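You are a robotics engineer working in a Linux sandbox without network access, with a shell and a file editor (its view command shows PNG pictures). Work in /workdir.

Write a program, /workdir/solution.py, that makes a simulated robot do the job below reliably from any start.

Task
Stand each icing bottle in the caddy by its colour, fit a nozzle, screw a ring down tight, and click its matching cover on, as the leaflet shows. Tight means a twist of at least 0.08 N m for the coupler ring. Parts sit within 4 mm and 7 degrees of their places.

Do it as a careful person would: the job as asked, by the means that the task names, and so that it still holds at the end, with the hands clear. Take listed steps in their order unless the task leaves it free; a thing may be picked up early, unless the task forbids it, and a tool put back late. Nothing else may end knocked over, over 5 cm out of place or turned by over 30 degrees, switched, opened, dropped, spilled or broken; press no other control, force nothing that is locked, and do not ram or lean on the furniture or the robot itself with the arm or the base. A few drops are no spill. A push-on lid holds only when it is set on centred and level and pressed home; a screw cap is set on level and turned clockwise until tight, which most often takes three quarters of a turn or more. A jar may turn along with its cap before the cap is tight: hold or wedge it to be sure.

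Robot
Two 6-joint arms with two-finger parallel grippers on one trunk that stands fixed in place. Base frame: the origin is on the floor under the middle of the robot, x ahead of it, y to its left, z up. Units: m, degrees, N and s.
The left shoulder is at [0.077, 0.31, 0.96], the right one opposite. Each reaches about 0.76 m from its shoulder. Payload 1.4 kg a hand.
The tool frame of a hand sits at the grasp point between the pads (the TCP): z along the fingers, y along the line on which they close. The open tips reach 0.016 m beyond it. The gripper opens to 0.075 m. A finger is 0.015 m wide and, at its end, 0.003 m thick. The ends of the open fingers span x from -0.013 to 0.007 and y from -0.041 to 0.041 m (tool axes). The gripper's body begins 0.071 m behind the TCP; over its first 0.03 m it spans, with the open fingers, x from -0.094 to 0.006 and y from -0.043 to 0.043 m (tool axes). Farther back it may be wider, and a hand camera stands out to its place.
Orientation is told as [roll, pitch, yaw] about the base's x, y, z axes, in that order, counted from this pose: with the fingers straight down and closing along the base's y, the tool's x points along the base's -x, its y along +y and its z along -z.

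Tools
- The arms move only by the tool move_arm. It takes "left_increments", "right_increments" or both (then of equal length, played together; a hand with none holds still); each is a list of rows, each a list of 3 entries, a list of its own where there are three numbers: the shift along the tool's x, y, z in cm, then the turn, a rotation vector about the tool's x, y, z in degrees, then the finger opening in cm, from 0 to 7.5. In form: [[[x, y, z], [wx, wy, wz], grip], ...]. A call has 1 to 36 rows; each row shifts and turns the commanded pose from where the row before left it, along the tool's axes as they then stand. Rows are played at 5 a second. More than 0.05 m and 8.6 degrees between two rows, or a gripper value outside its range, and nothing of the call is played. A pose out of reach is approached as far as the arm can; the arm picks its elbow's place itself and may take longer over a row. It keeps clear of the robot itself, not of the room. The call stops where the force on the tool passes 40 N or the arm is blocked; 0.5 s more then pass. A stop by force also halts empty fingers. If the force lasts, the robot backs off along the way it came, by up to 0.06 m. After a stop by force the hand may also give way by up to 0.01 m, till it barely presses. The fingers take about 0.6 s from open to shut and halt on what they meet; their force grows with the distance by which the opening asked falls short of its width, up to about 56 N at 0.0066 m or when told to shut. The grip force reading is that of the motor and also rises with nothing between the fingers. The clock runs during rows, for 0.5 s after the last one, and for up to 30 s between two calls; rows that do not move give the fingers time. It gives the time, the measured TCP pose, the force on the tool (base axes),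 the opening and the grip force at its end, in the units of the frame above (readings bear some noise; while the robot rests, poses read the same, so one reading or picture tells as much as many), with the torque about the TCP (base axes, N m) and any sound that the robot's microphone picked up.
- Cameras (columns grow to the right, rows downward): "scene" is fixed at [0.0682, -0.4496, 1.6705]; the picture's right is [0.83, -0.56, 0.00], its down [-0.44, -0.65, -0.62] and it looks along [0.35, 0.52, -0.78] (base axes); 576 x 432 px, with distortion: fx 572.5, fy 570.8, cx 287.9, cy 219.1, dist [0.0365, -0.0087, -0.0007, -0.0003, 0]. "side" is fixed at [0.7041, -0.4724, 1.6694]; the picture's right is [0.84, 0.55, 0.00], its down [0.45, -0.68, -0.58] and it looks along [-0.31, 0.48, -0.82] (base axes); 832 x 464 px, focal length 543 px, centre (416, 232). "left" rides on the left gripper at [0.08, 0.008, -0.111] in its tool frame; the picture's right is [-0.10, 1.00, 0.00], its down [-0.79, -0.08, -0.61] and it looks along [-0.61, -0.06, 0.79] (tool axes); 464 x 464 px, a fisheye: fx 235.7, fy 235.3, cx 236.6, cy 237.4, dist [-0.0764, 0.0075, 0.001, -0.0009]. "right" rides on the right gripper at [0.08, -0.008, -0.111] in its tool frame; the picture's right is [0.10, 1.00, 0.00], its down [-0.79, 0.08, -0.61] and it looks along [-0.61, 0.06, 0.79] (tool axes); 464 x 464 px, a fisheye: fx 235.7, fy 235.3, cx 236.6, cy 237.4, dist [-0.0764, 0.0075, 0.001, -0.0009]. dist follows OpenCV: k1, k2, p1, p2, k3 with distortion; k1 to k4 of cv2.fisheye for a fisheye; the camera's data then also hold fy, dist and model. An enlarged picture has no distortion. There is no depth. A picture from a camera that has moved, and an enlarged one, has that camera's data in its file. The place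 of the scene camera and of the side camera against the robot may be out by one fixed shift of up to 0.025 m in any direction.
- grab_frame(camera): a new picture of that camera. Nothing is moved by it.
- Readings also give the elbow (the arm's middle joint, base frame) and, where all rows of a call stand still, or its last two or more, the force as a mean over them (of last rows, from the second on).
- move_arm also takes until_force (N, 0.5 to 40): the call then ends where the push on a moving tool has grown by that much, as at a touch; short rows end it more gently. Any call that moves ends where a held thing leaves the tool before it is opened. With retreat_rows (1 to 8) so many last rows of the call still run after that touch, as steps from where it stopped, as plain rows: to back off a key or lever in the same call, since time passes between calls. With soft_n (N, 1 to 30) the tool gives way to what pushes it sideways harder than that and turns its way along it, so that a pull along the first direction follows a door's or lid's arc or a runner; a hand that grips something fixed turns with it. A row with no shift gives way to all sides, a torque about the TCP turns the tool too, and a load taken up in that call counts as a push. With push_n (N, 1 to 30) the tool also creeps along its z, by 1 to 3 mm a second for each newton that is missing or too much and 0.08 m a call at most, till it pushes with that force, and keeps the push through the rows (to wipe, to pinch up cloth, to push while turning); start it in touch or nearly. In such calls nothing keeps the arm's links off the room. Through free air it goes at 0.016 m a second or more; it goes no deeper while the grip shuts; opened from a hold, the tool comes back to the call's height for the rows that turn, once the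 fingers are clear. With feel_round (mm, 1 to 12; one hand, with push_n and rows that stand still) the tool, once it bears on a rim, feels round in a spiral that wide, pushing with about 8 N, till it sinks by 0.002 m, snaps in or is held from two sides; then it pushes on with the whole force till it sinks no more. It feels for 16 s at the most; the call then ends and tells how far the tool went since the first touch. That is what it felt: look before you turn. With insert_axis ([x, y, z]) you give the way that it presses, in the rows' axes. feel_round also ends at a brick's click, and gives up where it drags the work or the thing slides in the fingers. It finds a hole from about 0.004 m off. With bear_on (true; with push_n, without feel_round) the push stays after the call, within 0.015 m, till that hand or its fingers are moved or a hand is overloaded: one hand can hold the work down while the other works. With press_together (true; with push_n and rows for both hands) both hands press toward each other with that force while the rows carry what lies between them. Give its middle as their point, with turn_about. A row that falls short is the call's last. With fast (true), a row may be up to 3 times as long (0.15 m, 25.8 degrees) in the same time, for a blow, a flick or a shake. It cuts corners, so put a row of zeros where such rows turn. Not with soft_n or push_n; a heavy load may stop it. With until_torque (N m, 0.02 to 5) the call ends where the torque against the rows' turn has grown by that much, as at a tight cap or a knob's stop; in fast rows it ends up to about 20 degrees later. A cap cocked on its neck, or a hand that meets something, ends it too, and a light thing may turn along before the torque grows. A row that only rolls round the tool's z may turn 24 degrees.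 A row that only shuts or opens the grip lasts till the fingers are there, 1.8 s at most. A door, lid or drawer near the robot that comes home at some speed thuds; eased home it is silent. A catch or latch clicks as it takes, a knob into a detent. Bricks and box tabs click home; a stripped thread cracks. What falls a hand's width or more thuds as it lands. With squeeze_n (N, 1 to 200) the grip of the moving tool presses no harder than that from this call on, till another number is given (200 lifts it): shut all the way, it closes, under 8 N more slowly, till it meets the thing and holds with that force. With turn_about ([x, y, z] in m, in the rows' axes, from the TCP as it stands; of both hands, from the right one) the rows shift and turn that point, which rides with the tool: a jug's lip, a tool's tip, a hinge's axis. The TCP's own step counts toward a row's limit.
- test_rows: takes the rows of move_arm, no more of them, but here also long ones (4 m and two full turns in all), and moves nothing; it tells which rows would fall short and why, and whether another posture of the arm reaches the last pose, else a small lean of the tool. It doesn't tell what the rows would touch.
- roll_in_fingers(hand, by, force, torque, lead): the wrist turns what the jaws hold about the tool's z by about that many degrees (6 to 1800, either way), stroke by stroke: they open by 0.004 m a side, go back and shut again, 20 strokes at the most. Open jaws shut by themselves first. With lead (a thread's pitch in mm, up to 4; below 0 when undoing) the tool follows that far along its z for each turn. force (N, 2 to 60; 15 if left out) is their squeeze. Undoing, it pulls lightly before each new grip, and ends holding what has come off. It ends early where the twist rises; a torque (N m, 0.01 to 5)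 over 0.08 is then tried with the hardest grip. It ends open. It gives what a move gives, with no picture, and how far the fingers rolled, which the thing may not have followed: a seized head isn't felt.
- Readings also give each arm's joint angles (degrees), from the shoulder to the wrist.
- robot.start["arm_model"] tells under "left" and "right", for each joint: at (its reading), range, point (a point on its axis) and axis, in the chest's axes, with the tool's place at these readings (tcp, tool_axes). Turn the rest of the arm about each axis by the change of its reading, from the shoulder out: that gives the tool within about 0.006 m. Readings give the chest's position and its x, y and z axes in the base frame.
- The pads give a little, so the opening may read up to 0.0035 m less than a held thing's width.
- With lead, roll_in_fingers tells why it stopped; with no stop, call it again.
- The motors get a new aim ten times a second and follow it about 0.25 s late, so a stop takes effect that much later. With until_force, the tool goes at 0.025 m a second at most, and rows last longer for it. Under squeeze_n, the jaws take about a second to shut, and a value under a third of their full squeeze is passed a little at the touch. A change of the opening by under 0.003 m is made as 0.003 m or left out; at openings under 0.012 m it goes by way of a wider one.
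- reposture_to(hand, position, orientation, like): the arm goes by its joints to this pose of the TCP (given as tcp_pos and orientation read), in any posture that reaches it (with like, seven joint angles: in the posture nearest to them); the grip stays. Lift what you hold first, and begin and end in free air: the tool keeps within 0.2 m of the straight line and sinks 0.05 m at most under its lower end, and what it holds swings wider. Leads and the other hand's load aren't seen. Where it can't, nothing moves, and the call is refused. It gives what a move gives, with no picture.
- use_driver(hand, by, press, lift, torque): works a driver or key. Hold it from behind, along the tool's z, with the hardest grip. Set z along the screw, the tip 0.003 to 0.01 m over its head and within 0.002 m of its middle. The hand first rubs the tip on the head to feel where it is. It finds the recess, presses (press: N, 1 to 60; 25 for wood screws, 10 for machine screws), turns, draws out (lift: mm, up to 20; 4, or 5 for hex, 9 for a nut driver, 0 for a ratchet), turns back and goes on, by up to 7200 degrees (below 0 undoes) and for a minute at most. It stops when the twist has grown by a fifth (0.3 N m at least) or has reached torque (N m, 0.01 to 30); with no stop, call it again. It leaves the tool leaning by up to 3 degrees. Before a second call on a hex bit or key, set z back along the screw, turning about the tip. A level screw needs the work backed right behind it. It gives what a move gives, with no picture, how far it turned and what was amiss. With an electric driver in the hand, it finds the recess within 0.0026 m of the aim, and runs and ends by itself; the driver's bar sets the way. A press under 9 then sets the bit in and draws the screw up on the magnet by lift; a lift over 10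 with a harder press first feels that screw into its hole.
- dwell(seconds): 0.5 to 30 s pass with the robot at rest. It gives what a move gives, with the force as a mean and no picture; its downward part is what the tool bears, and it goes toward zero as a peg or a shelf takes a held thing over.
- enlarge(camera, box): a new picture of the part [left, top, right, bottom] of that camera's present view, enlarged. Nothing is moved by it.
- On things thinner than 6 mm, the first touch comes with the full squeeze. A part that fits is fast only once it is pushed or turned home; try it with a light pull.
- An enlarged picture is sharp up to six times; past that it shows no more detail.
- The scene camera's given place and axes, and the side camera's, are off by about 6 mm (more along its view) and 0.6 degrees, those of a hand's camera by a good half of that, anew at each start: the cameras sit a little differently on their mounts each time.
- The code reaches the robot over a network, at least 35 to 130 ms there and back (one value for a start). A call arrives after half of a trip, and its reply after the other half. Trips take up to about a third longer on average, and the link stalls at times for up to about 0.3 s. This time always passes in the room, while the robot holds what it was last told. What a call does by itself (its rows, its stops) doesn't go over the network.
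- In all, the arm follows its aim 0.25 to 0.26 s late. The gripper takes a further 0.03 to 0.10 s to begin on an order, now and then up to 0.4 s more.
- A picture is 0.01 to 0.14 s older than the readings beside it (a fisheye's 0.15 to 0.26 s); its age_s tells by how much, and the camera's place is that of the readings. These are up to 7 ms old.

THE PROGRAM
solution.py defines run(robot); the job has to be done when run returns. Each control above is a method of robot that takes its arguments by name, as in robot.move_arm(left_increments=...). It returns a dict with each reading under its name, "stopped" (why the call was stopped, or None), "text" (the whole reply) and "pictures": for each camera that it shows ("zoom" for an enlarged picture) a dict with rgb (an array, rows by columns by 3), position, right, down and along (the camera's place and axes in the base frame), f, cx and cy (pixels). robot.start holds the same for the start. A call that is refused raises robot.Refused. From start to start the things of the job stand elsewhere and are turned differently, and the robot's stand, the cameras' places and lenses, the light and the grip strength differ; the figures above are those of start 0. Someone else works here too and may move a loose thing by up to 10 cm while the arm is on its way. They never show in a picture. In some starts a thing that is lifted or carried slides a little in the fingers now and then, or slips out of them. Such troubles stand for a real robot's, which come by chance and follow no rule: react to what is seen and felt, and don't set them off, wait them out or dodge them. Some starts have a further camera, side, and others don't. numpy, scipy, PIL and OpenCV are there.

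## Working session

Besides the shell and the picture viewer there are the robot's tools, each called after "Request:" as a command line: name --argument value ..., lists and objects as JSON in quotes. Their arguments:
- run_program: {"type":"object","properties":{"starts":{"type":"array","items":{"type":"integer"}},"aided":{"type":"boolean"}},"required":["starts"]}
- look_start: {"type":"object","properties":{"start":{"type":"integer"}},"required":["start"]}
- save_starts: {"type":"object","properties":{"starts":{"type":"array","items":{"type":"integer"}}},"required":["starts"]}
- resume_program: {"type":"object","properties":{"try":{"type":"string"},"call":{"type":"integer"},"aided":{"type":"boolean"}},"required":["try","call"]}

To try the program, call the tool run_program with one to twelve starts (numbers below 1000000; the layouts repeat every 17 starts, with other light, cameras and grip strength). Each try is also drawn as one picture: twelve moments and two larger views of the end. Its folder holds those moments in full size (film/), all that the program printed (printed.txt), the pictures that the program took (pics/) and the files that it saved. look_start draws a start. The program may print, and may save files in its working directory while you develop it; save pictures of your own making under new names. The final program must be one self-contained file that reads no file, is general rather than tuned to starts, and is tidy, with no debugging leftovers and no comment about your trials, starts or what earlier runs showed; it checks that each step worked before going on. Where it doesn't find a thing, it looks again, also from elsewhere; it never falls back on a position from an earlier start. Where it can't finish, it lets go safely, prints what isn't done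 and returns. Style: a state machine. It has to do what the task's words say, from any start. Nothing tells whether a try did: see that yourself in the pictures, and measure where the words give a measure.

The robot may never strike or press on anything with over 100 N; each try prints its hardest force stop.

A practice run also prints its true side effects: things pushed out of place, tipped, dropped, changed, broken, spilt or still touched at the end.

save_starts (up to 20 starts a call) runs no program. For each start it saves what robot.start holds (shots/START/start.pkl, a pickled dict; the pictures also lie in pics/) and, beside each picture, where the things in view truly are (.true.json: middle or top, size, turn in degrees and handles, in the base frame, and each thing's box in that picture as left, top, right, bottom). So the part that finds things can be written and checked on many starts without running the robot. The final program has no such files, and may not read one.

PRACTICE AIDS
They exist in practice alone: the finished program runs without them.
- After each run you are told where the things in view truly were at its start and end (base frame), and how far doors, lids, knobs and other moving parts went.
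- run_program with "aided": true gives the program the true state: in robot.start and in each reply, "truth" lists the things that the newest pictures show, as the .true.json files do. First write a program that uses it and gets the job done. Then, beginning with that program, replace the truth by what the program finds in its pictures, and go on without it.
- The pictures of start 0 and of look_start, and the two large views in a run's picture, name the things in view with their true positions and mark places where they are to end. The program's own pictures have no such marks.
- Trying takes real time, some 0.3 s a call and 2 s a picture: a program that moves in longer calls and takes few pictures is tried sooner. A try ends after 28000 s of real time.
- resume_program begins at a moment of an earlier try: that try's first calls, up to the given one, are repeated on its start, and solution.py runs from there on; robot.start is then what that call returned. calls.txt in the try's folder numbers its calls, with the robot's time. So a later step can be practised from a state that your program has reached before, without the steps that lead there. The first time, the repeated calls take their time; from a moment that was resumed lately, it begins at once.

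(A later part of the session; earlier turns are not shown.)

```bash
cd /workdir; cat src/e_world.py src/f_plan.py
```

```text
# ---------------------------------------------------------------- the things on the table

class Part:
    """How one kind of part is handled, in mm and N.

    seat: its foot's height on what carries it; entry: how far above that it first meets it; pinch: the height
    at which it is held; width: its width there.
    """

    def __init__(self, seat, entry, pinch, width, squeeze, colours):
        self.seat, self.entry, self.pinch, self.width = np.array([seat, entry, pinch, width]) * MM
        self.squeeze, self.colours = squeeze, colours
        self.opening = self.width + 15 * MM


PARTS = {BOTTLE: Part(seat=8, entry=20, pinch=50, width=38, squeeze=15, colours=range(4)),
         NOZZLE: Part(seat=84, entry=10, pinch=7, width=17, squeeze=14, colours=range(OTHER + 1)),
         RING: Part(seat=80, entry=36, pinch=8.5, width=29, squeeze=15, colours=[PALE]),
         COVER: Part(seat=105, entry=11, pinch=11.5, width=17, squeeze=25, colours=range(4))}
SEEN, HIDDEN, MISSING = "seen", "hidden", "missing"


class World:
    """The things, kept up to date from the hand cameras."""

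    CELL = 0.01
    IN_HAND = np.array([0.5 * MM, 0.3 * MM, 0.5 * MM, 0.8 * DEG, 1.2 * DEG, 0])
    SLIDE = np.array([0.8 * MM, 0.2 * MM, 3 * MM, 2 * DEG, 8 * DEG, 0])
    FAR_SLIDE = np.array([8 * MM, 0.2 * MM, 12 * MM, 2 * DEG, 10 * DEG, 0])
    KNOCK = np.array([2 * MM, 0.2 * MM, 2.5 * MM, 2 * DEG, 8 * DEG, 0])

    def __init__(self, robot):
        self.link, self.belief = Link(robot), Belief()
        self.arms = self.left, self.right = [Arm(self.link, self.belief, side) for side in ("left", "right")]
        self.caddy, self.leaflet = Thing(self.belief, CADDY), Thing(self.belief, LEAFLET)
        self.parts = [Thing(self.belief, shape, k if shape in (BOTTLE, COVER) else None)
                      for shape in PARTS for k in range(4)]
        self.things = [self.caddy, self.leaflet] + self.parts
        xs, ys = (np.arange(low, high, self.CELL) for low, high in WORK_AREA.T)
        self.cells = mesh(xs, ys, [TABLE_Z]).reshape(len(xs), len(ys), 3)
        self.wood = np.zeros(self.cells.shape[:2], bool)
        self.placed = set()

    def other(self, arm):
        return self.right if arm is self.left else self.left

    def known(self):
        return [thing for thing in self.things if thing.known]

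    def unfound(self):
        return [thing for thing in self.things if thing.anchor is None]

    def view(self, arm, picture, skip=None):
        blockers = [(Fingers(each.opening), each.pose) for each in self.arms]
        blockers += [(thing.shape, thing.pose) for thing in self.known() if thing is not skip]
        return View(picture, arm.camera, blockers)

    # ---- following known things

    @staticmethod
    def floor(view, shape, centre):
        """What even a perfect fit leaves in doubt."""
        sight, pixel = centre - view.camera.p, view.pixel_size(centre)
        floor = np.diag(np.repeat([0.04 * MM + 0.15 * pixel, 0.1 * DEG + 0.2 * pixel / shape.span], 3) ** 2)
        floor[:3, :3] += np.outer(sight, sight) * ((0.8 * MM + 0.4 * pixel) / shape.span) ** 2
        floor[3:5, 3:5] += np.eye(2) * (0.8 * DEG) ** 2
        return floor

    def upsets(self, view, thing):
        """Ways in which the thing may have been moved without going elsewhere: a doubt, and a pose to try."""
        if thing.in_hand:
            return [(self.SLIDE, None), (self.FAR_SLIDE, sweep_slide(view, thing.shape, thing.pose, thing.holder.pose))]
        if thing.holder:
            return [(sigmas(2, 1.5, 3, 0), None)]
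        return [(sigmas(6, 0.5, 0.2, 0 if thing.shape in PARTS else 3), None)]

    def see(self, arm, picture, thing, guess=None):
        """Fits the thing to the picture and learns from it. Tells if it is SEEN, HIDDEN or MISSING."""
        shape, pose, centre = thing.shape, thing.pose, thing.middle
        view = self.view(arm, picture, thing)
        if view.pixel_size(centre) > shape.finest:
            return HIDDEN
        H = thing.sensitivity(centre) - arm.camera_sensitivity(centre)
        floor = self.floor(view, shape, centre)
        spread = H @ self.belief.P @ H.T + floor
        fit = view.fit(shape, pose, spread, guess)
        if fit is None or fit.share < (0.1 if thing.in_hand else 0.2):
            return HIDDEN
        if fit.quality < 0.88 and fit.share > 0.35 and not guess:
            for doubt, start in self.upsets(view, thing):
                slack = H[:, thing.where] @ thing.root(doubt)
                loose = view.fit(shape, pose, spread + slack @ slack.T, start)
                if loose and loose.quality > max(shape.least + 0.05, fit.quality + 0.12):
                    thing.loosen(doubt)
                    fit = loose
        borne_out = fit.quality / shape.least * self.colour_fits(view, thing, fit.pose)
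        if borne_out < np.interp(fit.share, [0.2, 0.55], [1.1, 0.85]):
            return MISSING if fit.share > 0.55 and borne_out < 0.7 else HIDDEN
        self.belief.update(H, fit, floor)
        return SEEN

    @staticmethod
    def colour_fits(view, thing, pose):
        return thing.colour is None or view.colour_of(thing.shape, pose) not in set(range(4)) - {thing.colour}

    def see_fingers(self, arm, picture):
        view, fingers, tool = View(picture, arm.camera), Fingers(arm.opening), arm.pose
        H = arm.sensitivity(tool.p) - arm.camera_sensitivity(tool.p)
        floor = self.floor(view, fingers, tool.p)
        fit = view.fit(fingers, tool, H @ self.belief.P @ H.T + floor)
        if fit and fit.quality > 0.6:
            self.belief.update(H, fit, floor)

    def see_all(self, arm, picture):
        """Follows every known thing that the picture shows, and tells how each fared."""
        camera = arm.camera
        things = [t for t in self.known() if picture.shows(picture.project(camera.local(t.middle)), -60)]
        things.sort(key=lambda thing: (thing.holder is not arm, -thing.shape.span))
        return {thing: self.see(arm, picture, thing) for thing in things}

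    # ---- finding things

    def take_in(self, arm, picture):
        """Learns all that the picture shows: known things, moved or new ones, and the bare table."""
        if picture.lens and not any(part.holder is arm for part in self.parts):
            self.see_fingers(arm, picture)
        if not self.oriented(arm, picture):
            return
        outcomes = self.see_all(arm, picture)
        for thing, outcome in outcomes.items():
            if outcome == MISSING and not thing.holder and thing is not self.leaflet:
                thing.lose()
        if picture.lens:
            self.find_furniture(arm, picture)
        if self.caddy.known:
            for shape in (BOTTLE, RING, COVER, NOZZLE):
                self.find_parts(arm, picture, shape)
            view = self.view(arm, picture)
            near = np.linalg.norm(self.cells - view.camera.p, axis=-1) < 0.6
            self.wood |= near & (view.class_at(self.cells) == WOOD)

    def oriented(self, arm, picture):
        """Whether the arm's camera is placed well enough to follow things; the caddy gives its first bearings."""
        if arm not in self.placed and picture.lens:
            view = View(picture, arm.camera, [(Fingers(arm.opening), arm.pose)])
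            for fit in self.trial_fits(arm, view, CADDY, sweep_caddy(view), sigmas(4, 1, 0.5, 3))[:1]:
                if fit.quality > CADDY.least + 0.15:
                    if self.caddy.known:
                        self.caddy.loosen(sigmas(1, 0, 0, 0.2))
                        self.see(arm, picture, self.caddy, guess=fit.pose)
                    self.placed.add(arm)
        return arm in self.placed

    def trial_fits(self, arm, view, shape, poses, doubt):
        """Fits at these poses, the best first; the camera's own doubt counts too."""
        fits = []
        for pose in poses:
            centre = pose.apply(shape.middle)
            H = arm.camera_sensitivity(centre)
            fits.append(view.fit(shape, pose, H @ self.belief.P @ H.T + np.diag(doubt**2)))
        return sorted((fit for fit in fits if fit and fit.share > 0.5), key=lambda fit: -fit.quality)

    def adopt(self, arm, picture, thing, pose, doubt):
        """Takes the thing to be where the picture shows it, standing level at that pose's height."""
        thing.put(pose, doubt)
        if self.see(arm, picture, thing, guess=pose) != SEEN:
            thing.anchor = None

    @staticmethod
    def grounded(view, shape, pose, height):
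        """The level pose at that height which looks the same from the camera."""
        centre, eye = pose.apply(shape.middle), view.camera.p
        centre = eye + (centre - eye) * (height + shape.middle[2] - eye[2]) / (centre - eye)[2]
        return Pose(centre - shape.middle, rot(heading(pose.R[:, 0]) * UP))

    def find_furniture(self, arm, picture):
        for thing in (self.caddy, self.leaflet):
            if not thing.known and (thing is self.caddy or self.caddy.known):
                view, shape = self.view(arm, picture), thing.shape
                poses = sweep_caddy(view) if shape is CADDY else sweep_leaflet(view, self.caddy.pose)
                for fit in self.trial_fits(arm, view, shape, poses, sigmas(4, 1, 0.5, 3))[:1]:
                    if fit.quality > shape.least + 0.1:
                        pose = self.grounded(view, shape, fit.pose, TABLE_Z)
                        self.adopt(arm, picture, thing, pose, sigmas(25, 0.3, 0.1, 5))

    def find_parts(self, arm, picture, shape):
        wanted = [thing for thing in self.unfound() if thing.shape is shape]
        if not wanted or (picture.lens and shape is not BOTTLE):
            return
        view = self.view(arm, picture)
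        poses = sweep_part(view, shape, [Pose(UP * (TABLE_Z + TRAY_Z) / 2)], PARTS[shape].colours)
        for fit in self.trial_fits(arm, view, shape, poses, sigmas(2, 2, 0.5, 0)):
            colour = view.colour_of(shape, fit.pose)
            takers = [thing for thing in wanted if thing.anchor is None and thing.colour in (None, colour)]
            pose = self.grounded(view, shape, fit.pose, self.ground_under(view, shape, fit.pose))
            if takers and fit.quality > shape.least + 0.05 and self.room_for(shape, pose):
                self.adopt(arm, picture, takers[0], pose, sigmas(12, 1.0, 0.3, 0))

    @staticmethod
    def ground_under(view, shape, pose):
        """The height of the table or of the tray, by the colour round the part's foot."""
        around = Edges.circle(pose.p, shape.radius + 5 * MM, ANY, 4 * MM).points
        return TABLE_Z if (view.class_at(around) == WOOD).mean() > 0.35 else TRAY_Z

    def room_for(self, shape, pose):
        middle = pose.apply(shape.middle)[None]
        return all(t.shape.distance(t.pose.local(middle))[0] > shape.radius - 4 * MM for t in self.known())

    def small_parts_hint(self, arm, picture):
        """Where a whole picture seems to show rings, or None."""
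        view = self.view(arm, picture)
        poses = sweep_part(view, RING, [Pose(UP * TRAY_Z)], [PALE])
        fits = self.trial_fits(arm, view, RING, poses, sigmas(2, 2, 0.5, 0))
        feet = [fit.pose.p for fit in fits if fit.quality > RING.least]
        return np.median(feet[:4], 0) if feet else None

    def near_table(self, point):
        """Whether the table is known to reach near that point, or might for all that is known."""
        cells = self.cells[self.wood] if self.wood.any() else self.cells.reshape(-1, 3)
        return (np.linalg.norm(cells - point, axis=1) < 0.12).sum() > 15

    def free_spots(self):
        """Places on the bare table, away from its edges and from all things."""
        inland = cv2.distanceTransform(np.pad(self.wood, 1).astype(np.uint8), cv2.DIST_L2, 5)[1:-1, 1:-1]
        spots = self.cells[::2, ::2][inland[::2, ::2] * self.CELL > 0.045]
        for thing in self.known():
            if not thing.in_hand:
                spots = spots[thing.shape.distance(thing.pose.local(spots)) > 0.05]
        return spots


# ---------------------------------------------------------------- choosing arms, grasps and routes

TRAVEL_Z = 0.912


def hand_points(opening):
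    """Points over the hand in the tool frame, and the room that each needs."""
    half, balls = opening / MM / 2, []
    for z in np.arange(16, -57, -6):
        thick = np.interp(z, [-56, -30, -10, 0, 16], [26, 15.7, 7.5, 5.7, 3])
        back = min(-7, -8 - 0.92 * (12 - z))
        for x, y in ((6, 0), (6, thick), (back, 2), ((6 + back) / 2, 1 + thick / 2)):
            balls += [(x, half + y, z, 0), (x, -half - y, z, 0)]
    balls += [(x, y, z, 10) for x, y, z in mesh(np.linspace(-85, -3, 6), np.linspace(-34, 34, 5), [-76, -95])]
    balls += [(80, 0, -111, 24), (55, 0, -118, 16), (30, 0, -125, 16)]
    balls += [(-44, 0, -131, 45), (-83, 8, -166, 45), (-46, -9, -240, 45)]
    balls = np.array(balls) * MM
    return balls[:, :3], balls[:, 3] + 1.5 * MM + 0.035 * np.linalg.norm(balls[:, :3] - PINCH, axis=1)


def hold_for(shape, tilt):
    """The pose, in the tool frame, of an upright part that is held with the hand tilted."""
    height = max(PARTS[shape].pinch, (3.5 + 4 * np.cos(tilt) + 6.5 * abs(np.sin(tilt))) * MM)
    return hand_at(UP * height, attitude(0, tilt)).inverse()


class Site:
    """Where a part's foot is taken from or set down, how far it rises straight from there and the push it takes."""

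    def __init__(self, shape, foot, rise, push=0):
        self.shape, self.foot, self.rise, self.push = shape, foot, rise, push

    def tool(self, hold, yaw):
        return Pose(self.foot.p, turn_onto(UP, self.foot.axis) @ rot(yaw * UP)) @ squared(hold).inverse()

    def standoff(self, hold, yaw):
        """The hand drawn back along its fingers till they are clear of the part."""
        back = self.shape.height - PARTS[self.shape].pinch + 16 * MM
        return self.tool(hold, yaw) @ Pose([0, 0, -back])


class Grasp:
    def __init__(self, arm, hold, yaw, score):
        self.arm, self.hold, self.yaw, self.score = arm, hold, yaw, score
        self.tilt = np.arctan2(-hold.axis[0], -hold.axis[2])


class Planner:
    """Rates hand poses against the arms' reach and the things as they stand now."""

    TILTS = np.array([16, 8, 24, 0, 31, 37, 42, -9]) * DEG
    SWINGS = np.array([0, 15, -15, 30, -30, 45, -45, 60, -60, 80, -80]) * DEG
    LEAST_MARGIN = 3.5 * DEG

    def __init__(self, world):
        self.world, self.rated = world, {}
        self.solids = [(thing.shape, thing.pose) for thing in world.known() if not thing.in_hand]

    def clearance(self, tool, hand, site=None):
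        """The least spare room round the hand. Parts stacked at the site may be touched."""
        points, room = tool.apply(hand[0]), hand[1]
        least = (points[:, 2] - room - TRAY_Z - 5 * MM)[room > 3 * MM].min()
        for shape, pose in self.solids:
            local = pose.local(points)
            near = np.linalg.norm(local - shape.middle, axis=1) < shape.span + room + 0.015
            if shape in PARTS and site and np.linalg.norm((pose.p - site.foot.p)[:2]) < 0.012:
                continue
            near |= shape is LEAFLET
            if near.any():
                least = min(least, (shape.distance(local[near]) - room[near]).min())
        return least

    def rate(self, arm, site, poses, hand):
        """A score of up to 2 for these poses, or None if one of them won't do."""
        margin = room = 1.0
        for pose in poses:
            margin = min(margin, arm.margin(pose, site.push if pose is poses[0] else 0))
            if margin < self.LEAST_MARGIN:
                return None
        for pose in poses + [poses[0].nudged(poses[0].twist_to(poses[-1]) / 2)]:
            room = min(room, self.clearance(pose, hand, site))
            if room < 0:
                return None
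        return min(margin / (14 * DEG), 1) + min(room / (6 * MM), 1)

    def rate_yaw(self, arm, site, hold, yaw):
        tool = site.tool(hold, yaw)
        return self.rate(arm, site, [tool, tool.shifted(site.rise * UP), site.standoff(hold, yaw)],
                         hand_points(PARTS[site.shape].opening))

    def grasp(self, arm, site, hold):
        """The best way to have the part at the site with that hold, or None."""
        best = None
        if arm.range(site.foot.p) < 0.72:
            for swing in self.SWINGS:
                cost = 0.5 * abs(swing)
                if best and best.score > 2 - cost:
                    break
                yaw = arm.bearing(site.foot.p) + swing
                score = self.rate_yaw(arm, site, hold, yaw)
                if score is not None and (best is None or score - cost > best.score):
                    best = Grasp(arm, hold, yaw, score - cost)
        return best

    def grasps(self, site):
        """The best grasp at the site for each arm and tilt that has one."""
        if site not in self.rated:
            found = {(arm, tilt): self.grasp(arm, site, hold_for(site.shape, tilt))
                     for arm in self.world.arms for tilt in self.TILTS}
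            self.rated[site] = {key: grasp for key, grasp in found.items() if grasp}
        return self.rated[site]

    def direct(self, source, target):
        """The grasp at the source that also serves best at the target, with its score for both; or None."""
        options = []
        for (arm, tilt), there in self.grasps(target).items():
            here = self.grasps(source).get((arm, tilt))
            if here:
                score = min(here.score, there.score) + 0.1 * (here.score + there.score) - 0.7 * abs(tilt - 15 * DEG)
                options.append(Grasp(arm, here.hold, here.yaw, score))
        return max(options, key=lambda grasp: grasp.score, default=None)

    def relay(self, source, target):
        """A grasp at the source, and a free spot from which the part can be taken anew for the target."""
        firsts, seconds = (sorted(self.grasps(site).values(), key=lambda g: -g.score) for site in (source, target))
        spots = self.world.free_spots()
        options = []
        for first in firsts[:4]:
            for second in seconds[:4]:
                misfit = sum(self.range_misfit(grasp, spots) for grasp in (first, second))
                misfit += 0.1 * np.linalg.norm(spots - source.foot.p, axis=1)
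                for spot in spots[np.argsort(misfit)[:12:3]]:
                    site = Site(source.shape, Pose(spot), 0.02)
                    legs = [self.grasp(grasp.arm, site, grasp.hold) for grasp in (first, second)]
                    if all(legs):
                        options.append((min(grasp.score for grasp in legs + [first, second]), first, site))
                        break
            if options and max(option[0] for option in options) > 1.3:
                break
        return max(options, key=lambda option: option[0], default=(0, None, None))[1:]

    @staticmethod
    def range_misfit(grasp, spots):
        """How far the spots lie from the range that suits the grasp's tilt."""
        ranges = np.linalg.norm((spots - grasp.arm.chain.base)[:, :2], axis=1)
        return np.maximum(np.abs(ranges - 0.33 - 0.22 * grasp.tilt) - 0.05, 0)

    def resting_place(self, arm, part):
        """A free spot at which the arm can stand the part that it holds, or None."""
        spots = self.world.free_spots()
        misfit = self.range_misfit(Grasp(arm, part.own, 0, 0), spots)
        for spot in spots[np.argsort(misfit + 0.1 * np.linalg.norm(spots - part.pose.p, axis=1))[:60:3]]:
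            site = Site(part.shape, Pose(spot), 0.02)
            if self.grasp(arm, site, part.own):
                return site
        return None

    def stroke(self, site):
        """The grasp that turns a ring farthest at a time with the elbow well bent, and its first and last yaw."""
        step, options = 7.5 * DEG, []
        hand = hand_points(PARTS[RING].opening)
        for (arm, tilt), grasp in self.grasps(site).items():
            ends, least_bend = [], min(39 * DEG, arm.posture(site.tool(grasp.hold, grasp.yaw))[2] - 7 * DEG)
            for way in (step, -step):
                yaw = grasp.yaw
                while abs(yaw + way - grasp.yaw) < 62 * DEG:
                    tool = site.tool(grasp.hold, yaw + way)
                    if not self.rate(arm, site, [tool], hand) or arm.posture(tool)[2] < least_bend:
                        break
                    yaw += way
                ends.append(yaw)
            score = min(ends[0] - ends[1], 100 * DEG) + 0.3 * grasp.score - 0.8 * abs(tilt - 10 * DEG)
            options.append((score, grasp, *ends))
        return max(options, key=lambda option: option[0], default=(0, None, 0, 0))[1:]

    # ---- routes

    @staticmethod
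    def within_reach(arm, pose):
        """The pose, tilted about the pinch as little as it takes to be in reach; or None."""
        pinch = pose.apply(PINCH)
        outwards = np.cross(flat(arm.bearing(pinch)), UP)
        for tilt in (0, 5, -5, 10, -10, 16, -16, 22, -22, 30, -30, 38):
            tilted = pose.turned(tilt * DEG * outwards, pinch)
            if arm.margin(tilted) > 2.5 * DEG:
                return tilted
        return None

    @staticmethod
    def arc(arm, start, goal, pull):
        """Poses that swing the hand round the arm's post from start to goal, drawn in by pull on the way."""
        (a, b), base = (pose.apply(PINCH) for pose in (start, goal)), arm.chain.base
        sweep = wrap(arm.bearing(b) - arm.bearing(a))
        twist = rotvec(rot(-sweep * UP) @ goal.R @ start.R.T)
        count = int(max(np.linalg.norm(b - a) / 0.06, np.linalg.norm(twist) / (16 * DEG))) + 1
        poses = []
        for share in np.arange(1, count + 1) / count:
            radius = arm.range(a) + share * (arm.range(b) - arm.range(a)) - pull * np.sin(np.pi * share)
            pinch = base * [1, 1, 0] + radius * flat(arm.bearing(a) + share * sweep)
            pinch[2] = a[2] + share * (b[2] - a[2])
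            poses.append(hand_at(pinch, rot(share * sweep * UP) @ rot(share * twist) @ start.R))
        return poses

    def route(self, arm, goal):
        """Poses that lift the hand to travelling height and bring it over the goal."""
        hand = hand_points(arm.grip)
        for part in self.world.parts:
            if part.holder is arm:
                rims = [Edges.circle(UP * z, r, ANY, 0.01).points for r, z in part.shape.outline]
                skin = part.own.apply(np.vstack(rims))
                hand = np.vstack([hand[0], skin]), np.r_[hand[1], np.full(len(skin), 3 * MM)]
        for extra, pull in ((0, 0), (0, 0.06), (0.025, 0.03), (0.025, 0.12), (0.06, 0.08)):
            start, end = (pose.shifted(UP * max(TRAVEL_Z + extra - pose.apply(PINCH)[2], 0))
                          for pose in (arm.pose, goal))
            climb = start.p - arm.pose.p
            lift = [arm.pose.shifted(share * climb) for share in (0.35, 0.7, 1.0) if climb[2] > 0.004]
            poses = [self.within_reach(arm, pose) for pose in lift + self.arc(arm, start, end, pull)]
            if all(poses) and all(self.clearance(pose, hand) > 0 for pose in poses[len(lift):]):
                return poses
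        raise Trouble(f"there is no clear way for the {arm.side} arm")
```

```bash
cd /workdir; cat src/b_vision.py
```

```text
# ---------------------------------------------------------------- pictures

PINK, YELLOW, GREEN, BLUE, PALE, WOOD, OTHER = range(7)
COLOUR_NAMES = ("pink", "yellow", "green", "blue")


def colour_classes(rgb):
    hue, richness, level = np.moveaxis(cv2.cvtColor(rgb / 255, cv2.COLOR_RGB2HSV), -1, 0)
    return np.select([level < 0.06,
                      ((hue > 315) | (hue < 14)) & (richness > 0.28),
                      (hue > 38) & (hue < 65) & (richness > 0.62),
                      (hue >= 65) & (hue < 150) & (richness > 0.35),
                      (hue > 185) & (hue < 245) & (richness > 0.27),
                      richness < 0.35,
                      (hue >= 14) & (hue < 42)],
                     [OTHER, PINK, YELLOW, GREEN, BLUE, PALE, WOOD], OTHER)


class Picture:
    """One picture with its lens; points are given in the camera's own axes."""

    def __init__(self, data):
        self.rgb = data["rgb"]
        self.size = np.array(self.rgb.shape[1::-1])
        self.focal = np.array([data["f"], data.get("fy", data["f"])], float)
        self.centre = np.array([data["cx"], data["cy"]], float) - 0.5
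        self.lens = data.get("model")
        self.dist = np.array(data.get("dist", np.zeros(5)), float)
        axes = np.array([data["right"], data["down"], data["along"]], float).T
        self.given = Pose(data["position"], Rotation.from_matrix(axes).as_matrix())
        self.soft = cv2.GaussianBlur(self.rgb.astype(np.float32), (0, 0), 0.7 if self.lens else 1.0)
        self.classes = colour_classes(self.soft)

    def project(self, points):
        xy, z, k = points[..., :2], points[..., 2:], self.dist
        if self.lens == "fisheye":
            r = np.linalg.norm(xy, axis=-1, keepdims=True) + 1e-12
            a = np.minimum(np.arctan2(r, z), 1.5)
            u = xy / r * a * (1 + a**2 * (k[0] + a**2 * (k[1] + a**2 * (k[2] + a**2 * k[3]))))
        else:
            u = xy / np.maximum(z, 1e-3)
            r2 = np.minimum((u * u).sum(-1, keepdims=True), 2.0)
            u = u * (1 + r2 * (k[0] + r2 * k[1]))
        return u * self.focal + self.centre

    def rays(self, pixels):
        u = (np.asarray(pixels, float) - self.centre) / self.focal
        seen = np.linalg.norm(u, axis=-1, keepdims=True) + 1e-12
        a, k = seen, self.dist
        for _ in range(8):
            a = seen / (1 + a**2 * (k[0] + a**2 * k[1]))
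        if self.lens == "fisheye":
            return np.concatenate([u / seen * np.sin(a), np.cos(a)], -1)
        return unit(np.concatenate([u / seen * a, np.ones_like(a)], -1))

    def shows(self, pixels, border=3):
        inside = ((pixels > border) & (pixels < self.size - 1 - border)).all(-1)
        if self.lens == "fisheye":
            inside &= np.linalg.norm(pixels - self.centre, axis=-1) < self.size[0] / 2 - border
        return inside

    def sample(self, pixels):
        grid = np.asarray(pixels, np.float32).reshape(len(pixels), -1, 2)
        out = cv2.remap(self.soft, grid[..., 0], grid[..., 1], cv2.INTER_CUBIC, borderMode=cv2.BORDER_REPLICATE)
        return out.reshape(np.shape(pixels)[:-1] + (3,))

    def class_at(self, pixels):
        column, row = np.moveaxis(np.clip(np.rint(pixels), 0, self.size - 1).astype(int), -1, 0)
        return np.where(self.shows(pixels), self.classes[row, column], OTHER)


# ---------------------------------------------------------------- shapes

ANY, LIGHT, DARK, TINT = range(4)     # what marks an edge; LIGHT and DARK tell of its inner side


class Edges:
    """Points on a shape's visible edges, each with a tangent, a step to the inner side and a cue."""

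    def __init__(self, points, tangents, inward, cues):
        self.points, self.tangents, self.inward, self.cues = points, tangents, inward, cues

    @staticmethod
    def join(parts):
        return Edges(*(np.concatenate([getattr(e, name) for e in parts])
                       for name in ("points", "tangents", "inward", "cues")))

    @staticmethod
    def circle(centre, radius, cue, gap):
        a = np.linspace(0, 2 * np.pi, max(16, int(2 * np.pi * radius / gap)), endpoint=False)
        out = np.c_[np.cos(a), np.sin(a), 0 * a]
        return Edges(centre + radius * out, np.cross(UP, out), -out, np.full(len(a), cue))

    @staticmethod
    def line(a, b, inward, cue, gap):
        a, b = np.asarray(a, float), np.asarray(b, float)
        n = max(2, int(np.linalg.norm(b - a) / gap))
        share = (np.arange(n)[:, None] + 0.5) / n
        return Edges(a + share * (b - a), np.tile(unit(b - a), (n, 1)), np.tile(inward, (n, 1)), np.full(n, cue))

    def only(self, keep):
        return Edges(self.points[keep], self.tangents[keep], self.inward[keep], self.cues[keep])


class Lathe:
    """A round part about its z axis, with its foot at the origin. All figures are in mm.

    outline and bore are (radius, height) pairs; rims are (radius, height, cue) creases or colour
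    borders; walls are (radius, height, radius, height, cue) stretches that show as silhouettes;
    skin is the height at which its own colour shows; finest is the largest pixel at which it can be told;
    least is the share of its edge points that a picture has to bear out.
    """

    STEPS = np.r_[np.arange(1, 12), np.arange(12, 110, 2)] * MM

    def __init__(self, name, outline, rims, walls, skin, finest, least, bore=None):
        self.name, self.skin, self.finest, self.least = name, skin * MM, finest * MM, least
        self.outline = np.array(outline) * MM
        self.bore = None if bore is None else np.array(bore) * MM
        self.rims = [(r * MM, z * MM, cue) for r, z, cue in rims]
        self.walls = [(*(np.array(wall[:4]) * MM), wall[4]) for wall in walls]
        self.radius, self.height = self.outline.max(0)
        self.middle = UP * self.height / 2
        self.span = np.hypot(self.radius, self.height / 2)

    def hides(self, points, eye, grow):
        """Which points the part hides from the eye."""
        sight = unit(eye - points)
        ahead = np.maximum(((self.middle - points) * sight).sum(1) - self.span, 0)
        near = np.linalg.norm(np.cross(self.middle - points, sight), axis=1) < self.span + abs(grow)
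        way = points[near, None] + sight[near, None] * (ahead[near, None] + self.STEPS)[..., None]
        r, z = np.hypot(way[..., 0], way[..., 1]), way[..., 2]
        solid = (z > -grow) & (z < self.height + grow) & (r < self.radius_at(z) + grow)
        if self.bore is not None:
            solid &= r > np.interp(z, *self.bore.T[::-1]) - grow
        hidden = np.zeros(len(points), bool)
        hidden[near] = solid.any(1)
        return hidden

    def radius_at(self, height):
        return np.interp(height, *self.outline.T[::-1])

    def distance(self, points):
        r, z = np.hypot(points[..., 0], points[..., 1]), points[..., 2]
        heights = np.linspace(0, self.height, 25)
        out = np.maximum(r[..., None] - self.radius_at(heights), 0)
        return np.hypot(out, np.maximum(np.abs(z[..., None] - heights) - self.height / 48, 0)).min(-1)

    def skin_points(self, feet, axis, eye, aside=0.0):
        """Where parts standing on these feet show their own colour to the eye."""
        core = feet + self.skin * axis
        across = unit(np.cross(axis, eye - core))
        return core + self.radius_at(self.skin) * (np.cos(aside) * np.cross(across, axis) + np.sin(aside) * across)

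    def edges(self, eye, gap):
        parts = [Edges.circle(UP * z, r, cue, gap) for r, z, cue in self.rims]
        for r0, z0, r1, z1, cue in self.walls:
            cosine = (r0 + (r0 - r1) / (z1 - z0) * (z0 - eye[2])) / (np.hypot(*eye[:2]) + 1e-9)
            if abs(cosine) < 0.97:
                for side in (1, -1):
                    out = flat(heading(eye) + side * np.arccos(cosine))
                    parts.append(Edges.line(out * r0 + UP * z0, out * r1 + UP * z1, -out, cue, gap))
        edges = Edges.join(parts)
        return edges.only(~self.hides(edges.points, eye, -0.15 * MM))


def box_hides(points, eye, normals, offsets):
    """Which points the convex solid {normals . x <= offsets} hides from the eye."""
    start = offsets - normals @ eye
    pace = (points - eye) @ normals.T
    with np.errstate(divide="ignore", invalid="ignore"):
        share = start / pace
    enter = np.where(pace < 0, share, 0).max(1)
    leave = np.where(pace >= 0, share, 1).min(1)
    return enter < np.minimum(leave, 1)


class Block:
    """A convex solid, given by its faces' outward NORMALS and their OFFSETS from the origin."""

    NORMALS = OFFSETS = None
    finest, least = 3 * MM, 0.55

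    def hides(self, points, eye, grow):
        return box_hides(points, eye, self.NORMALS, self.OFFSETS + grow)

    def distance(self, points):
        return (points @ self.NORMALS.T - self.OFFSETS).max(-1)


class Leaflet(Block):
    """The leaflet on its stand, with the middle of its lower edge at the origin, leaning towards +x."""

    HALF, LEAN, HEIGHT = 0.215, 35 * DEG, 0.27
    NORMALS = np.array([[-np.cos(LEAN), 0, np.sin(LEAN)], [1, 0, 0], [0, 1, 0], [0, -1, 0], [0, 0, 1]])
    OFFSETS = np.array([0, 0.2, HALF, HALF, HEIGHT])
    name, middle, span = "leaflet", np.zeros(3), HALF

    def edges(self, eye, gap):
        slope, half = np.array([np.sin(self.LEAN), 0, np.cos(self.LEAN)]), np.array([0, self.HALF, 0])
        sides = [Edges.line(k * half, k * half + 0.05 * slope, -k * unit(half), LIGHT, gap) for k in (1, -1)]
        return Edges.join(sides + [Edges.line(-half, half, slope, LIGHT, 3 * gap)])


class Caddy(Block):
    """The wooden block, with its foot's middle at the origin and its holes along x, pink to blue."""

    HALF = np.array([133, 40]) * MM
    HEIGHT, FLOOR = 28 * MM, 8 * MM
    HOLES = (np.arange(4) - 1.5) * 66 * MM
    HOLE_RADIUS = 21 * MM
    TAG_Y, TAG_HALF = -31 * MM, np.array([18, 6]) * MM
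    TAGS = np.c_[HOLES, [TAG_Y] * 4, [HEIGHT] * 4]
    NORMALS = np.array([[1, 0, 0], [-1, 0, 0], [0, 1, 0], [0, -1, 0], [0, 0, 1.0]])
    OFFSETS = np.r_[np.repeat(HALF, 2), HEIGHT]
    name, middle, span = "caddy", UP * HEIGHT, 0.14

    def frame(self, centre, half, trim, cue, gap):
        lines = []
        for k in range(4):
            out, along = flat(k * np.pi / 2), flat((k + 1) * np.pi / 2)
            middle, reach = centre + out * half[k % 2], along * (half[1 - k % 2] - trim)
            lines.append(Edges.line(middle - reach, middle + reach, -out, cue, gap))
        return lines

    def edges(self, eye, gap):
        gap *= 2
        parts = self.frame(self.middle, self.HALF, 6 * MM, ANY, gap * 1.5)
        for tag in self.TAGS:
            parts.append(Edges.circle(tag * [1, 0, 1], self.HOLE_RADIUS, ANY, gap))
            parts += self.frame(tag, self.TAG_HALF, MM, TINT, gap * 0.7)
        return Edges.join(parts)


class Fingers:
    """The gripper as its own camera sees it, in the tool frame."""

    OUTER = np.array([[6, 3.4, 13], [6, 5.7, 0], [6, 7.5, -10], [6, 15.7, -30], [6, 23.9, -50]]) * MM
    INNER = np.array([[-8.2, 0.1, 12], [-18.5, 0.1, 0], [-34.5, 1.6, -15], [-46.8, 2.3, -30]]) * MM
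    name, middle, span = "fingers", np.zeros(3), 0.07

    def __init__(self, opening):
        self.half = opening / 2

    def hides(self, points, eye, grow):
        hidden = box_hides(points, eye, np.array([[1, 0, 0], [-1, 0, 0], [0, 1, 0], [0, -1, 0], [0, 0, 1.0]]),
                           np.array([10, 95, 28, 28, -56]) * MM + [grow, grow, self.half, self.half, grow])
        for side in (1, -1):
            normals = np.array([[1, 0, 0], [0, 0, 1], [0, -side, 0], [0, side, 0.33], [-1, 0, 0.97]])
            offsets = np.array([6.5 * MM, 16 * MM, -self.half, self.half + 7.5 * MM, 19.5 * MM])
            hidden |= box_hides(points, eye, normals, offsets + grow)
        return hidden

    def edges(self, eye, gap):
        parts = []
        for side in (1, -1):
            for corners, inward in ((self.OUTER, [0, -side, 0]), (self.INNER, [1, 0, 0])):
                corners = corners * [1, side, 1] + [0, side * self.half, 0]
                parts += [Edges.line(a, b, inward, ANY, gap) for a, b in zip(corners, corners[1:])]
        return Edges.join(parts)


BOTTLE = Lathe(
    "bottle", skin=30, finest=2.4, least=0.6,
    outline=[(19, 0), (19, 64), (17.5, 66.7), (10.5, 71.5), (10.5, 84), (7.4, 84.1), (5.6, 94)],
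    rims=[(19, 57, TINT), (4.5, 94, TINT), (18.7, 0.6, ANY)],
    walls=[(19, 3, 19, 55, ANY)])
NOZZLE = Lathe(
    "nozzle", skin=14, finest=0.9, least=0.42,
    outline=[(10, 0), (10, 1), (8.5, 1.1), (8.5, 11.5), (2.9, 32)],
    rims=[(10, 1, ANY), (8.55, 1.2, DARK), (2.9, 32, LIGHT), (2.1, 32, DARK)],
    walls=[(8.5, 2, 8.5, 11, ANY), (7.7, 14.4, 3.1, 31, ANY)])
RING = Lathe(
    "ring", skin=9, finest=1.0, least=0.6,
    outline=[(14.5, 0), (14.5, 14.5), (13.8, 14.6), (13.8, 16)],
    bore=[(12, 0), (12, 14), (9.1, 14.1), (9.1, 16)],
    rims=[(9.1, 16, ANY), (14.45, 0, ANY), (13.8, 16, ANY)],
    walls=[(14.55, 1, 14.55, 14, ANY)])
COVER = Lathe(
    "cover", skin=11, finest=1.0, least=0.55,
    outline=[(8.5, 0), (8.5, 17.5), (7.8, 19.2), (6, 20)],
    rims=[(8.45, 0, TINT), (7.9, 19.1, TINT)],
    walls=[(8.5, 1, 8.5, 17, TINT)])
CADDY, LEAFLET = Caddy(), Leaflet()


# ---------------------------------------------------------------- fitting shapes to pictures

def edge_strength(step, colour, cues):
    """How well a colour step towards the inner side fits each cue, relative to the brightness there."""
    level = np.linalg.norm(colour, axis=-1) + 25
    light = (step * unit(colour)).sum(-1)
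    tint = np.sqrt(np.maximum((step * step).sum(-1) - light**2, 0))
    cues = cues.reshape((-1,) + (1,) * (light.ndim - 1))
    light = np.select([cues == LIGHT, cues == DARK, cues == TINT],
                      [np.maximum(light, 0), np.maximum(-light, 0), 0.3 * np.abs(light)], np.abs(light))
    return np.hypot(light, tint * np.where((cues == LIGHT) | (cues == DARK), light > 0, 2.5)) / level


class View:
    """A picture together with its camera's pose and the solids that may block the sight."""

    def __init__(self, picture, camera, blockers=()):
        self.picture, self.camera, self.blockers = picture, camera, blockers

    def project(self, points):
        return self.picture.project(self.camera.local(points))

    def pixel_size(self, point):
        local = self.camera.local(point)
        slant = 1.0 if self.picture.lens else max(unit(local)[2], 0.5) ** 1.5
        return slant * np.linalg.norm(local) / self.picture.focal[0]

    def clear(self, points):
        """Which points lie in the picture with nothing before them."""
        keep = self.picture.shows(self.project(points))
        grow = 0.6 * MM + 1.5 * self.pixel_size(points.mean(0))
        for shape, pose in self.blockers:
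            if keep.any():
                keep[keep] = ~shape.hides(pose.local(points[keep]), pose.local(self.camera.p), grow)
        return keep

    def outline(self, shape, pose, spacing=3.0, depth=1.0):
        """Visible edge points with their pixels, inward normals and cues, and the share not hidden.

        What is hidden is judged as if the shape stood that many times as far from the camera.
        """
        gap = max(spacing * self.pixel_size(pose.apply(shape.middle)), 0.5 * MM)
        edges = shape.edges(pose.local(self.camera.p), gap)
        keep = self.clear(self.camera.p + depth * (pose.apply(edges.points) - self.camera.p))
        edges = edges.only(keep)
        points = pose.apply(edges.points)
        pixels = self.project(points)
        along = unit(self.project(points + 1e-4 * edges.tangents @ pose.R.T) - pixels)
        normals = along[:, ::-1] * [-1, 1]
        inner = self.project(points + 1e-4 * edges.inward @ pose.R.T) - pixels
        normals *= np.where((inner * normals).sum(1) < 0, -1, 1)[:, None]
        return points, pixels, normals, edges.cues, keep.mean()

    def nearest_edges(self, pixels, normals, cues, reach):
        """The distance along each normal to the likeliest edge, and that edge's strength."""
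        steps = np.arange(-reach - 1, reach + 1.01, 0.5)
        line = pixels[:, None] + normals[:, None] * steps[:, None]
        side = normals[:, None, ::-1] * [-1, 1]
        colours = sum(self.picture.sample(line + k * side) for k in (-1, 0, 1)) / 3
        change = colours[:, 2:] - colours[:, :-2]
        strength = edge_strength(change, (colours[:, 2:] + colours[:, :-2]) / 2, cues)
        peak = (strength[:, 1:-1] >= strength[:, 2:]) & (strength[:, 1:-1] > strength[:, :-2])
        appeal = np.where(peak, np.sqrt(strength[:, 1:-1]), 0) * np.exp(-0.7 * (steps[2:-2] / reach) ** 2)
        rows, best = np.arange(len(pixels)), appeal.argmax(1) + 1
        found = np.where(appeal.max(1) > 0, strength[rows, best], 0)
        size = np.linalg.norm(change, axis=2)
        best = np.clip(best + np.stack([size[rows, best + k] for k in (-1, 0, 1)]).argmax(0) - 1, 1, len(steps) - 4)
        a, b, c = (size[rows, best + k] for k in (-1, 0, 1))
        fine = np.clip(0.5 * (a - c) / np.minimum(a - 2 * b + c, -1e-6), -1, 1)
        return steps[best + 1] + 0.5 * fine, found

    def contrast(self, places, normals, cues, step):
        """How well an outline matches the picture; places holds, for each edge point, a row of pixels."""
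        across = normals[:, None] * max(0.7, step * 0.6)
        inner, outer = self.picture.sample(places + across), self.picture.sample(places - across)
        strength = edge_strength(inner - outer, (inner + outer) / 2, cues)
        return (self.picture.shows(places) * strength / (strength + 0.12)).mean(0)

    def match(self, shape, pose, shifts, step):
        """How well the shape matches the picture at each of these shifts from the pose."""
        points, _, normals, cues, share = self.outline(shape, pose)
        if len(points) < 12 or share < 0.35:
            return np.zeros(len(shifts))
        keep = evenly(len(points), 60)
        return self.contrast(self.project(points[keep, None] + shifts), normals[keep], cues[keep], step)

    def hits(self, pixels, height):
        """Where the rays through these pixels meet that level, as far as that is in the work area."""
        rays = self.picture.rays(pixels[self.picture.shows(pixels)]) @ self.camera.R.T
        points = self.camera.p + rays * (height - self.camera.p[2]) / np.minimum(rays[:, 2:], -1e-3)
        return points[in_work_area(points)]

    def class_at(self, points):
        return self.picture.class_at(self.project(points))

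    def colour_of(self, shape, pose):
        """The colour class that most of the part's skin shows, or None if there is no such class."""
        points = shape.skin_points(pose.p, pose.axis, self.camera.p, np.linspace(-0.9, 0.9, 9)[:, None])
        if shape is BOTTLE and unit(self.camera.p - pose.p) @ pose.axis > np.cos(28 * DEG):
            points = pose.apply(Edges.circle(UP * shape.height, 2 * MM, ANY, MM).points)
        counts = np.bincount(self.class_at(points[self.clear(points)]), minlength=OTHER + 1)
        return int(counts.argmax()) if counts.max() >= max(2, 0.6 * counts.sum()) else None

    def rough_twist(self, shape, pose, spread):
        """The likeliest twist that slides the shape's outline onto its best match in the picture."""
        points, pixels, normals, cues, _ = self.outline(shape, pose)
        if len(points) < 12:
            return np.zeros(6)
        anchor = points.mean(0)
        lens = self.slopes(anchor[None])[0] @ twist_map(pose.apply(shape.middle), anchor)[:3]
        doubt = lens @ spread @ lens.T + np.eye(2)
        reach = min(3.5 * np.sqrt(np.linalg.eigvalsh(doubt)[-1]), 90.0)
        step = max(1.0, reach / 30)
        shifts, keep = mesh(*[np.arange(-reach, reach + 1e-6, step)] * 2), evenly(len(points), 160)
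        match = self.contrast(pixels[keep, None] + shifts, normals[keep], cues[keep], step)
        shift = shifts[np.argmax(match - 0.004 * ((shifts @ np.linalg.inv(doubt)) * shifts).sum(1))]
        return spread @ lens.T @ np.linalg.solve(doubt, shift)

    def fit(self, shape, pose, spread, guess=None):
        """Fits the shape's pose to the picture, given the covariance of the twist about its middle."""
        centre = pose.apply(shape.middle)
        start, to_foot = Pose(centre, pose.R), Pose(-shape.middle)
        twist = start.twist_to(guess @ Pose(shape.middle)) if guess else self.rough_twist(shape, pose, spread)
        scale = 1.0 if self.picture.lens else max(1.3, 0.4 * MM / self.pixel_size(centre))
        for reach in np.array([4, 3.5, 3, 2, 2, 1.5]) * scale:
            now = start.nudged(twist)
            depth = np.linalg.norm(centre - self.camera.p) / np.linalg.norm(now.p - self.camera.p)
            points, pixels, normals, cues, share = self.outline(shape, now @ to_foot, depth=depth)
            if len(points) < 12:
                return None
            misses, strength = self.nearest_edges(pixels, normals, cues, reach)
            pull = np.einsum("ni,nij->nj", normals, self.slopes(points))
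            J = np.c_[pull, np.cross(points - now.p, pull)]
            wanted = misses + J @ twist
            trust = np.clip((strength - 0.012) / 0.04, 0, 1) / (0.6 * scale) ** 2
            for _ in range(4):
                left = wanted - J @ twist
                weights = trust / (1 + (left / (0.3 * reach)) ** 2) ** 2
                info, evidence = J.T @ (J * weights[:, None]), J.T @ (weights * wanted)
                twist = spread @ np.linalg.solve(np.eye(6) + info @ spread, evidence)
        agree = (np.abs(wanted - J @ twist) < 0.6 * scale) & (strength > 0.025)
        return Fit(start.nudged(twist) @ to_foot, twist, info, evidence, agree.mean(), share, len(points))

    def slopes(self, points):
        """Pixels moved per metre that the points move along each base axis."""
        pixels = self.project(points)
        return np.stack([(self.project(points + 1e-5 * e) - pixels) / 1e-5 for e in np.eye(3)], -1)


class Fit:
    """A fitted pose, with what the picture tells of its twist and how many edge points agree."""

    def __init__(self, pose, twist, info, evidence, quality, share, count):
        self.pose, self.twist, self.info, self.evidence = pose, twist, info, evidence
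        self.quality, self.share, self.count = quality, share, count


# ---------------------------------------------------------------- finding things

def best_apart(found, gap, count):
    """The best of these (score, pose, middle) finds whose middles lie apart."""
    kept = []
    for score, pose, middle in sorted(found, key=lambda find: -find[0]):
        if score > 0.2 and len(kept) < count and all(np.linalg.norm(middle - m) > gap for _, m in kept):
            kept.append((pose, middle))
    return [pose for pose, _ in kept]


def sweep_part(view, shape, stances, classes):
    """Likely poses of a part that rests in one of these stances (poses over the origin)."""
    step = 1.4 if view.picture.lens else 2.5
    pixels = mesh(*[np.arange(0, size, step) for size in view.picture.size])
    found = []
    for stance in stances:
        middle = stance.apply(shape.middle)
        feet = view.hits(pixels, middle[2]) - middle + stance.p
        feet = feet[np.isin(view.class_at(shape.skin_points(feet, stance.axis, view.camera.p)), classes)]
        tiles, tile_of = np.unique(np.rint(feet[:, :2] / 0.04) @ [1000, 1], return_inverse=True)
        for tile in range(len(tiles)):
            some = feet[tile_of == tile]
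            centre = some.mean(0)
            if len(some) > 3 and view.pixel_size(centre) < max(shape.finest, 1.8 * MM):
                scores = view.match(shape, Pose(centre, stance.R), some - centre, step)
                pose = Pose(some[scores.argmax()], stance.R)
                found.append((scores.max(), pose, pose.apply(shape.middle)))
    return best_apart(found, shape.radius, 14)


def sweep_slide(view, shape, pose, tool):
    """The likeliest pose of a held part that has slid down between the pads, and perhaps swung."""
    closing, pinch = tool.R[:, 1], tool.apply(PINCH)
    shifts = mesh(np.arange(-4, 4.1) * MM, np.arange(0, 0.3 * shape.height, MM)) @ [np.cross(closing, UP), -UP]
    found = []
    for swing in np.arange(-12, 13, 6) * DEG:
        swung = pose.turned(swing * closing, pinch)
        scores = view.match(shape, swung, shifts, 2.5)
        found.append((scores.max(), swung.shifted(shifts[scores.argmax()])))
    return max(found, key=lambda find: find[0])[1]


def sweep_caddy(view):
    """Likely poses of the caddy, from the colours of its tags."""
    pixels = mesh(*[np.arange(0, size, 2.0) for size in view.picture.size])
    spots = view.hits(pixels, TABLE_Z + CADDY.HEIGHT)
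    classes = view.class_at(spots)
    tinted = [spots[classes == colour] for colour in range(4)]
    tinted = [some[evenly(len(some), 1200)] for some in tinted]
    found = []
    for yaw in np.arange(0, 360, 3) * DEG:
        R = rot(yaw * UP)
        tags = CADDY.TAGS @ R.T
        feet = np.vstack([some - tag for some, tag in zip(tinted, tags)])
        feet = feet[(view.class_at(feet[:, None] + tags) == np.arange(4)).sum(1) >= 3]
        tiles, tile_of = np.unique(np.rint(feet[:, :2] / 0.06) @ [1000, 1], return_inverse=True)
        for tile in range(len(tiles)):
            centre = feet[tile_of == tile].mean(0)
            shifts = mesh(np.arange(-24, 25, 2), np.arange(-20, 21, 2), [0]) * MM @ R.T
            scores = view.match(CADDY, Pose(centre, R), shifts, 2.5)
            found.append((scores.max(), Pose(centre + shifts[scores.argmax()], R), centre + tags[0]))
    return best_apart(found, 0.02, 4)


def sweep_leaflet(view, caddy):
    """Likely poses of the leaflet, which stands behind the caddy."""
    centre = caddy.p + [0.12, 0.04, 0]
    shifts = mesh(np.arange(-90, 110, 4), np.arange(-160, 160, 4), [0]) * MM
    found = []
    for yaw in np.arange(-12, 12.1, 1.5) * DEG:
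        scores = view.match(LEAFLET, Pose(centre, rot(yaw * UP)), shifts, 3)
        pose = Pose(centre + shifts[scores.argmax()], rot(yaw * UP))
        found.append((scores.max(), pose, pose.p))
    return best_apart(found, 0.01, 2)
```

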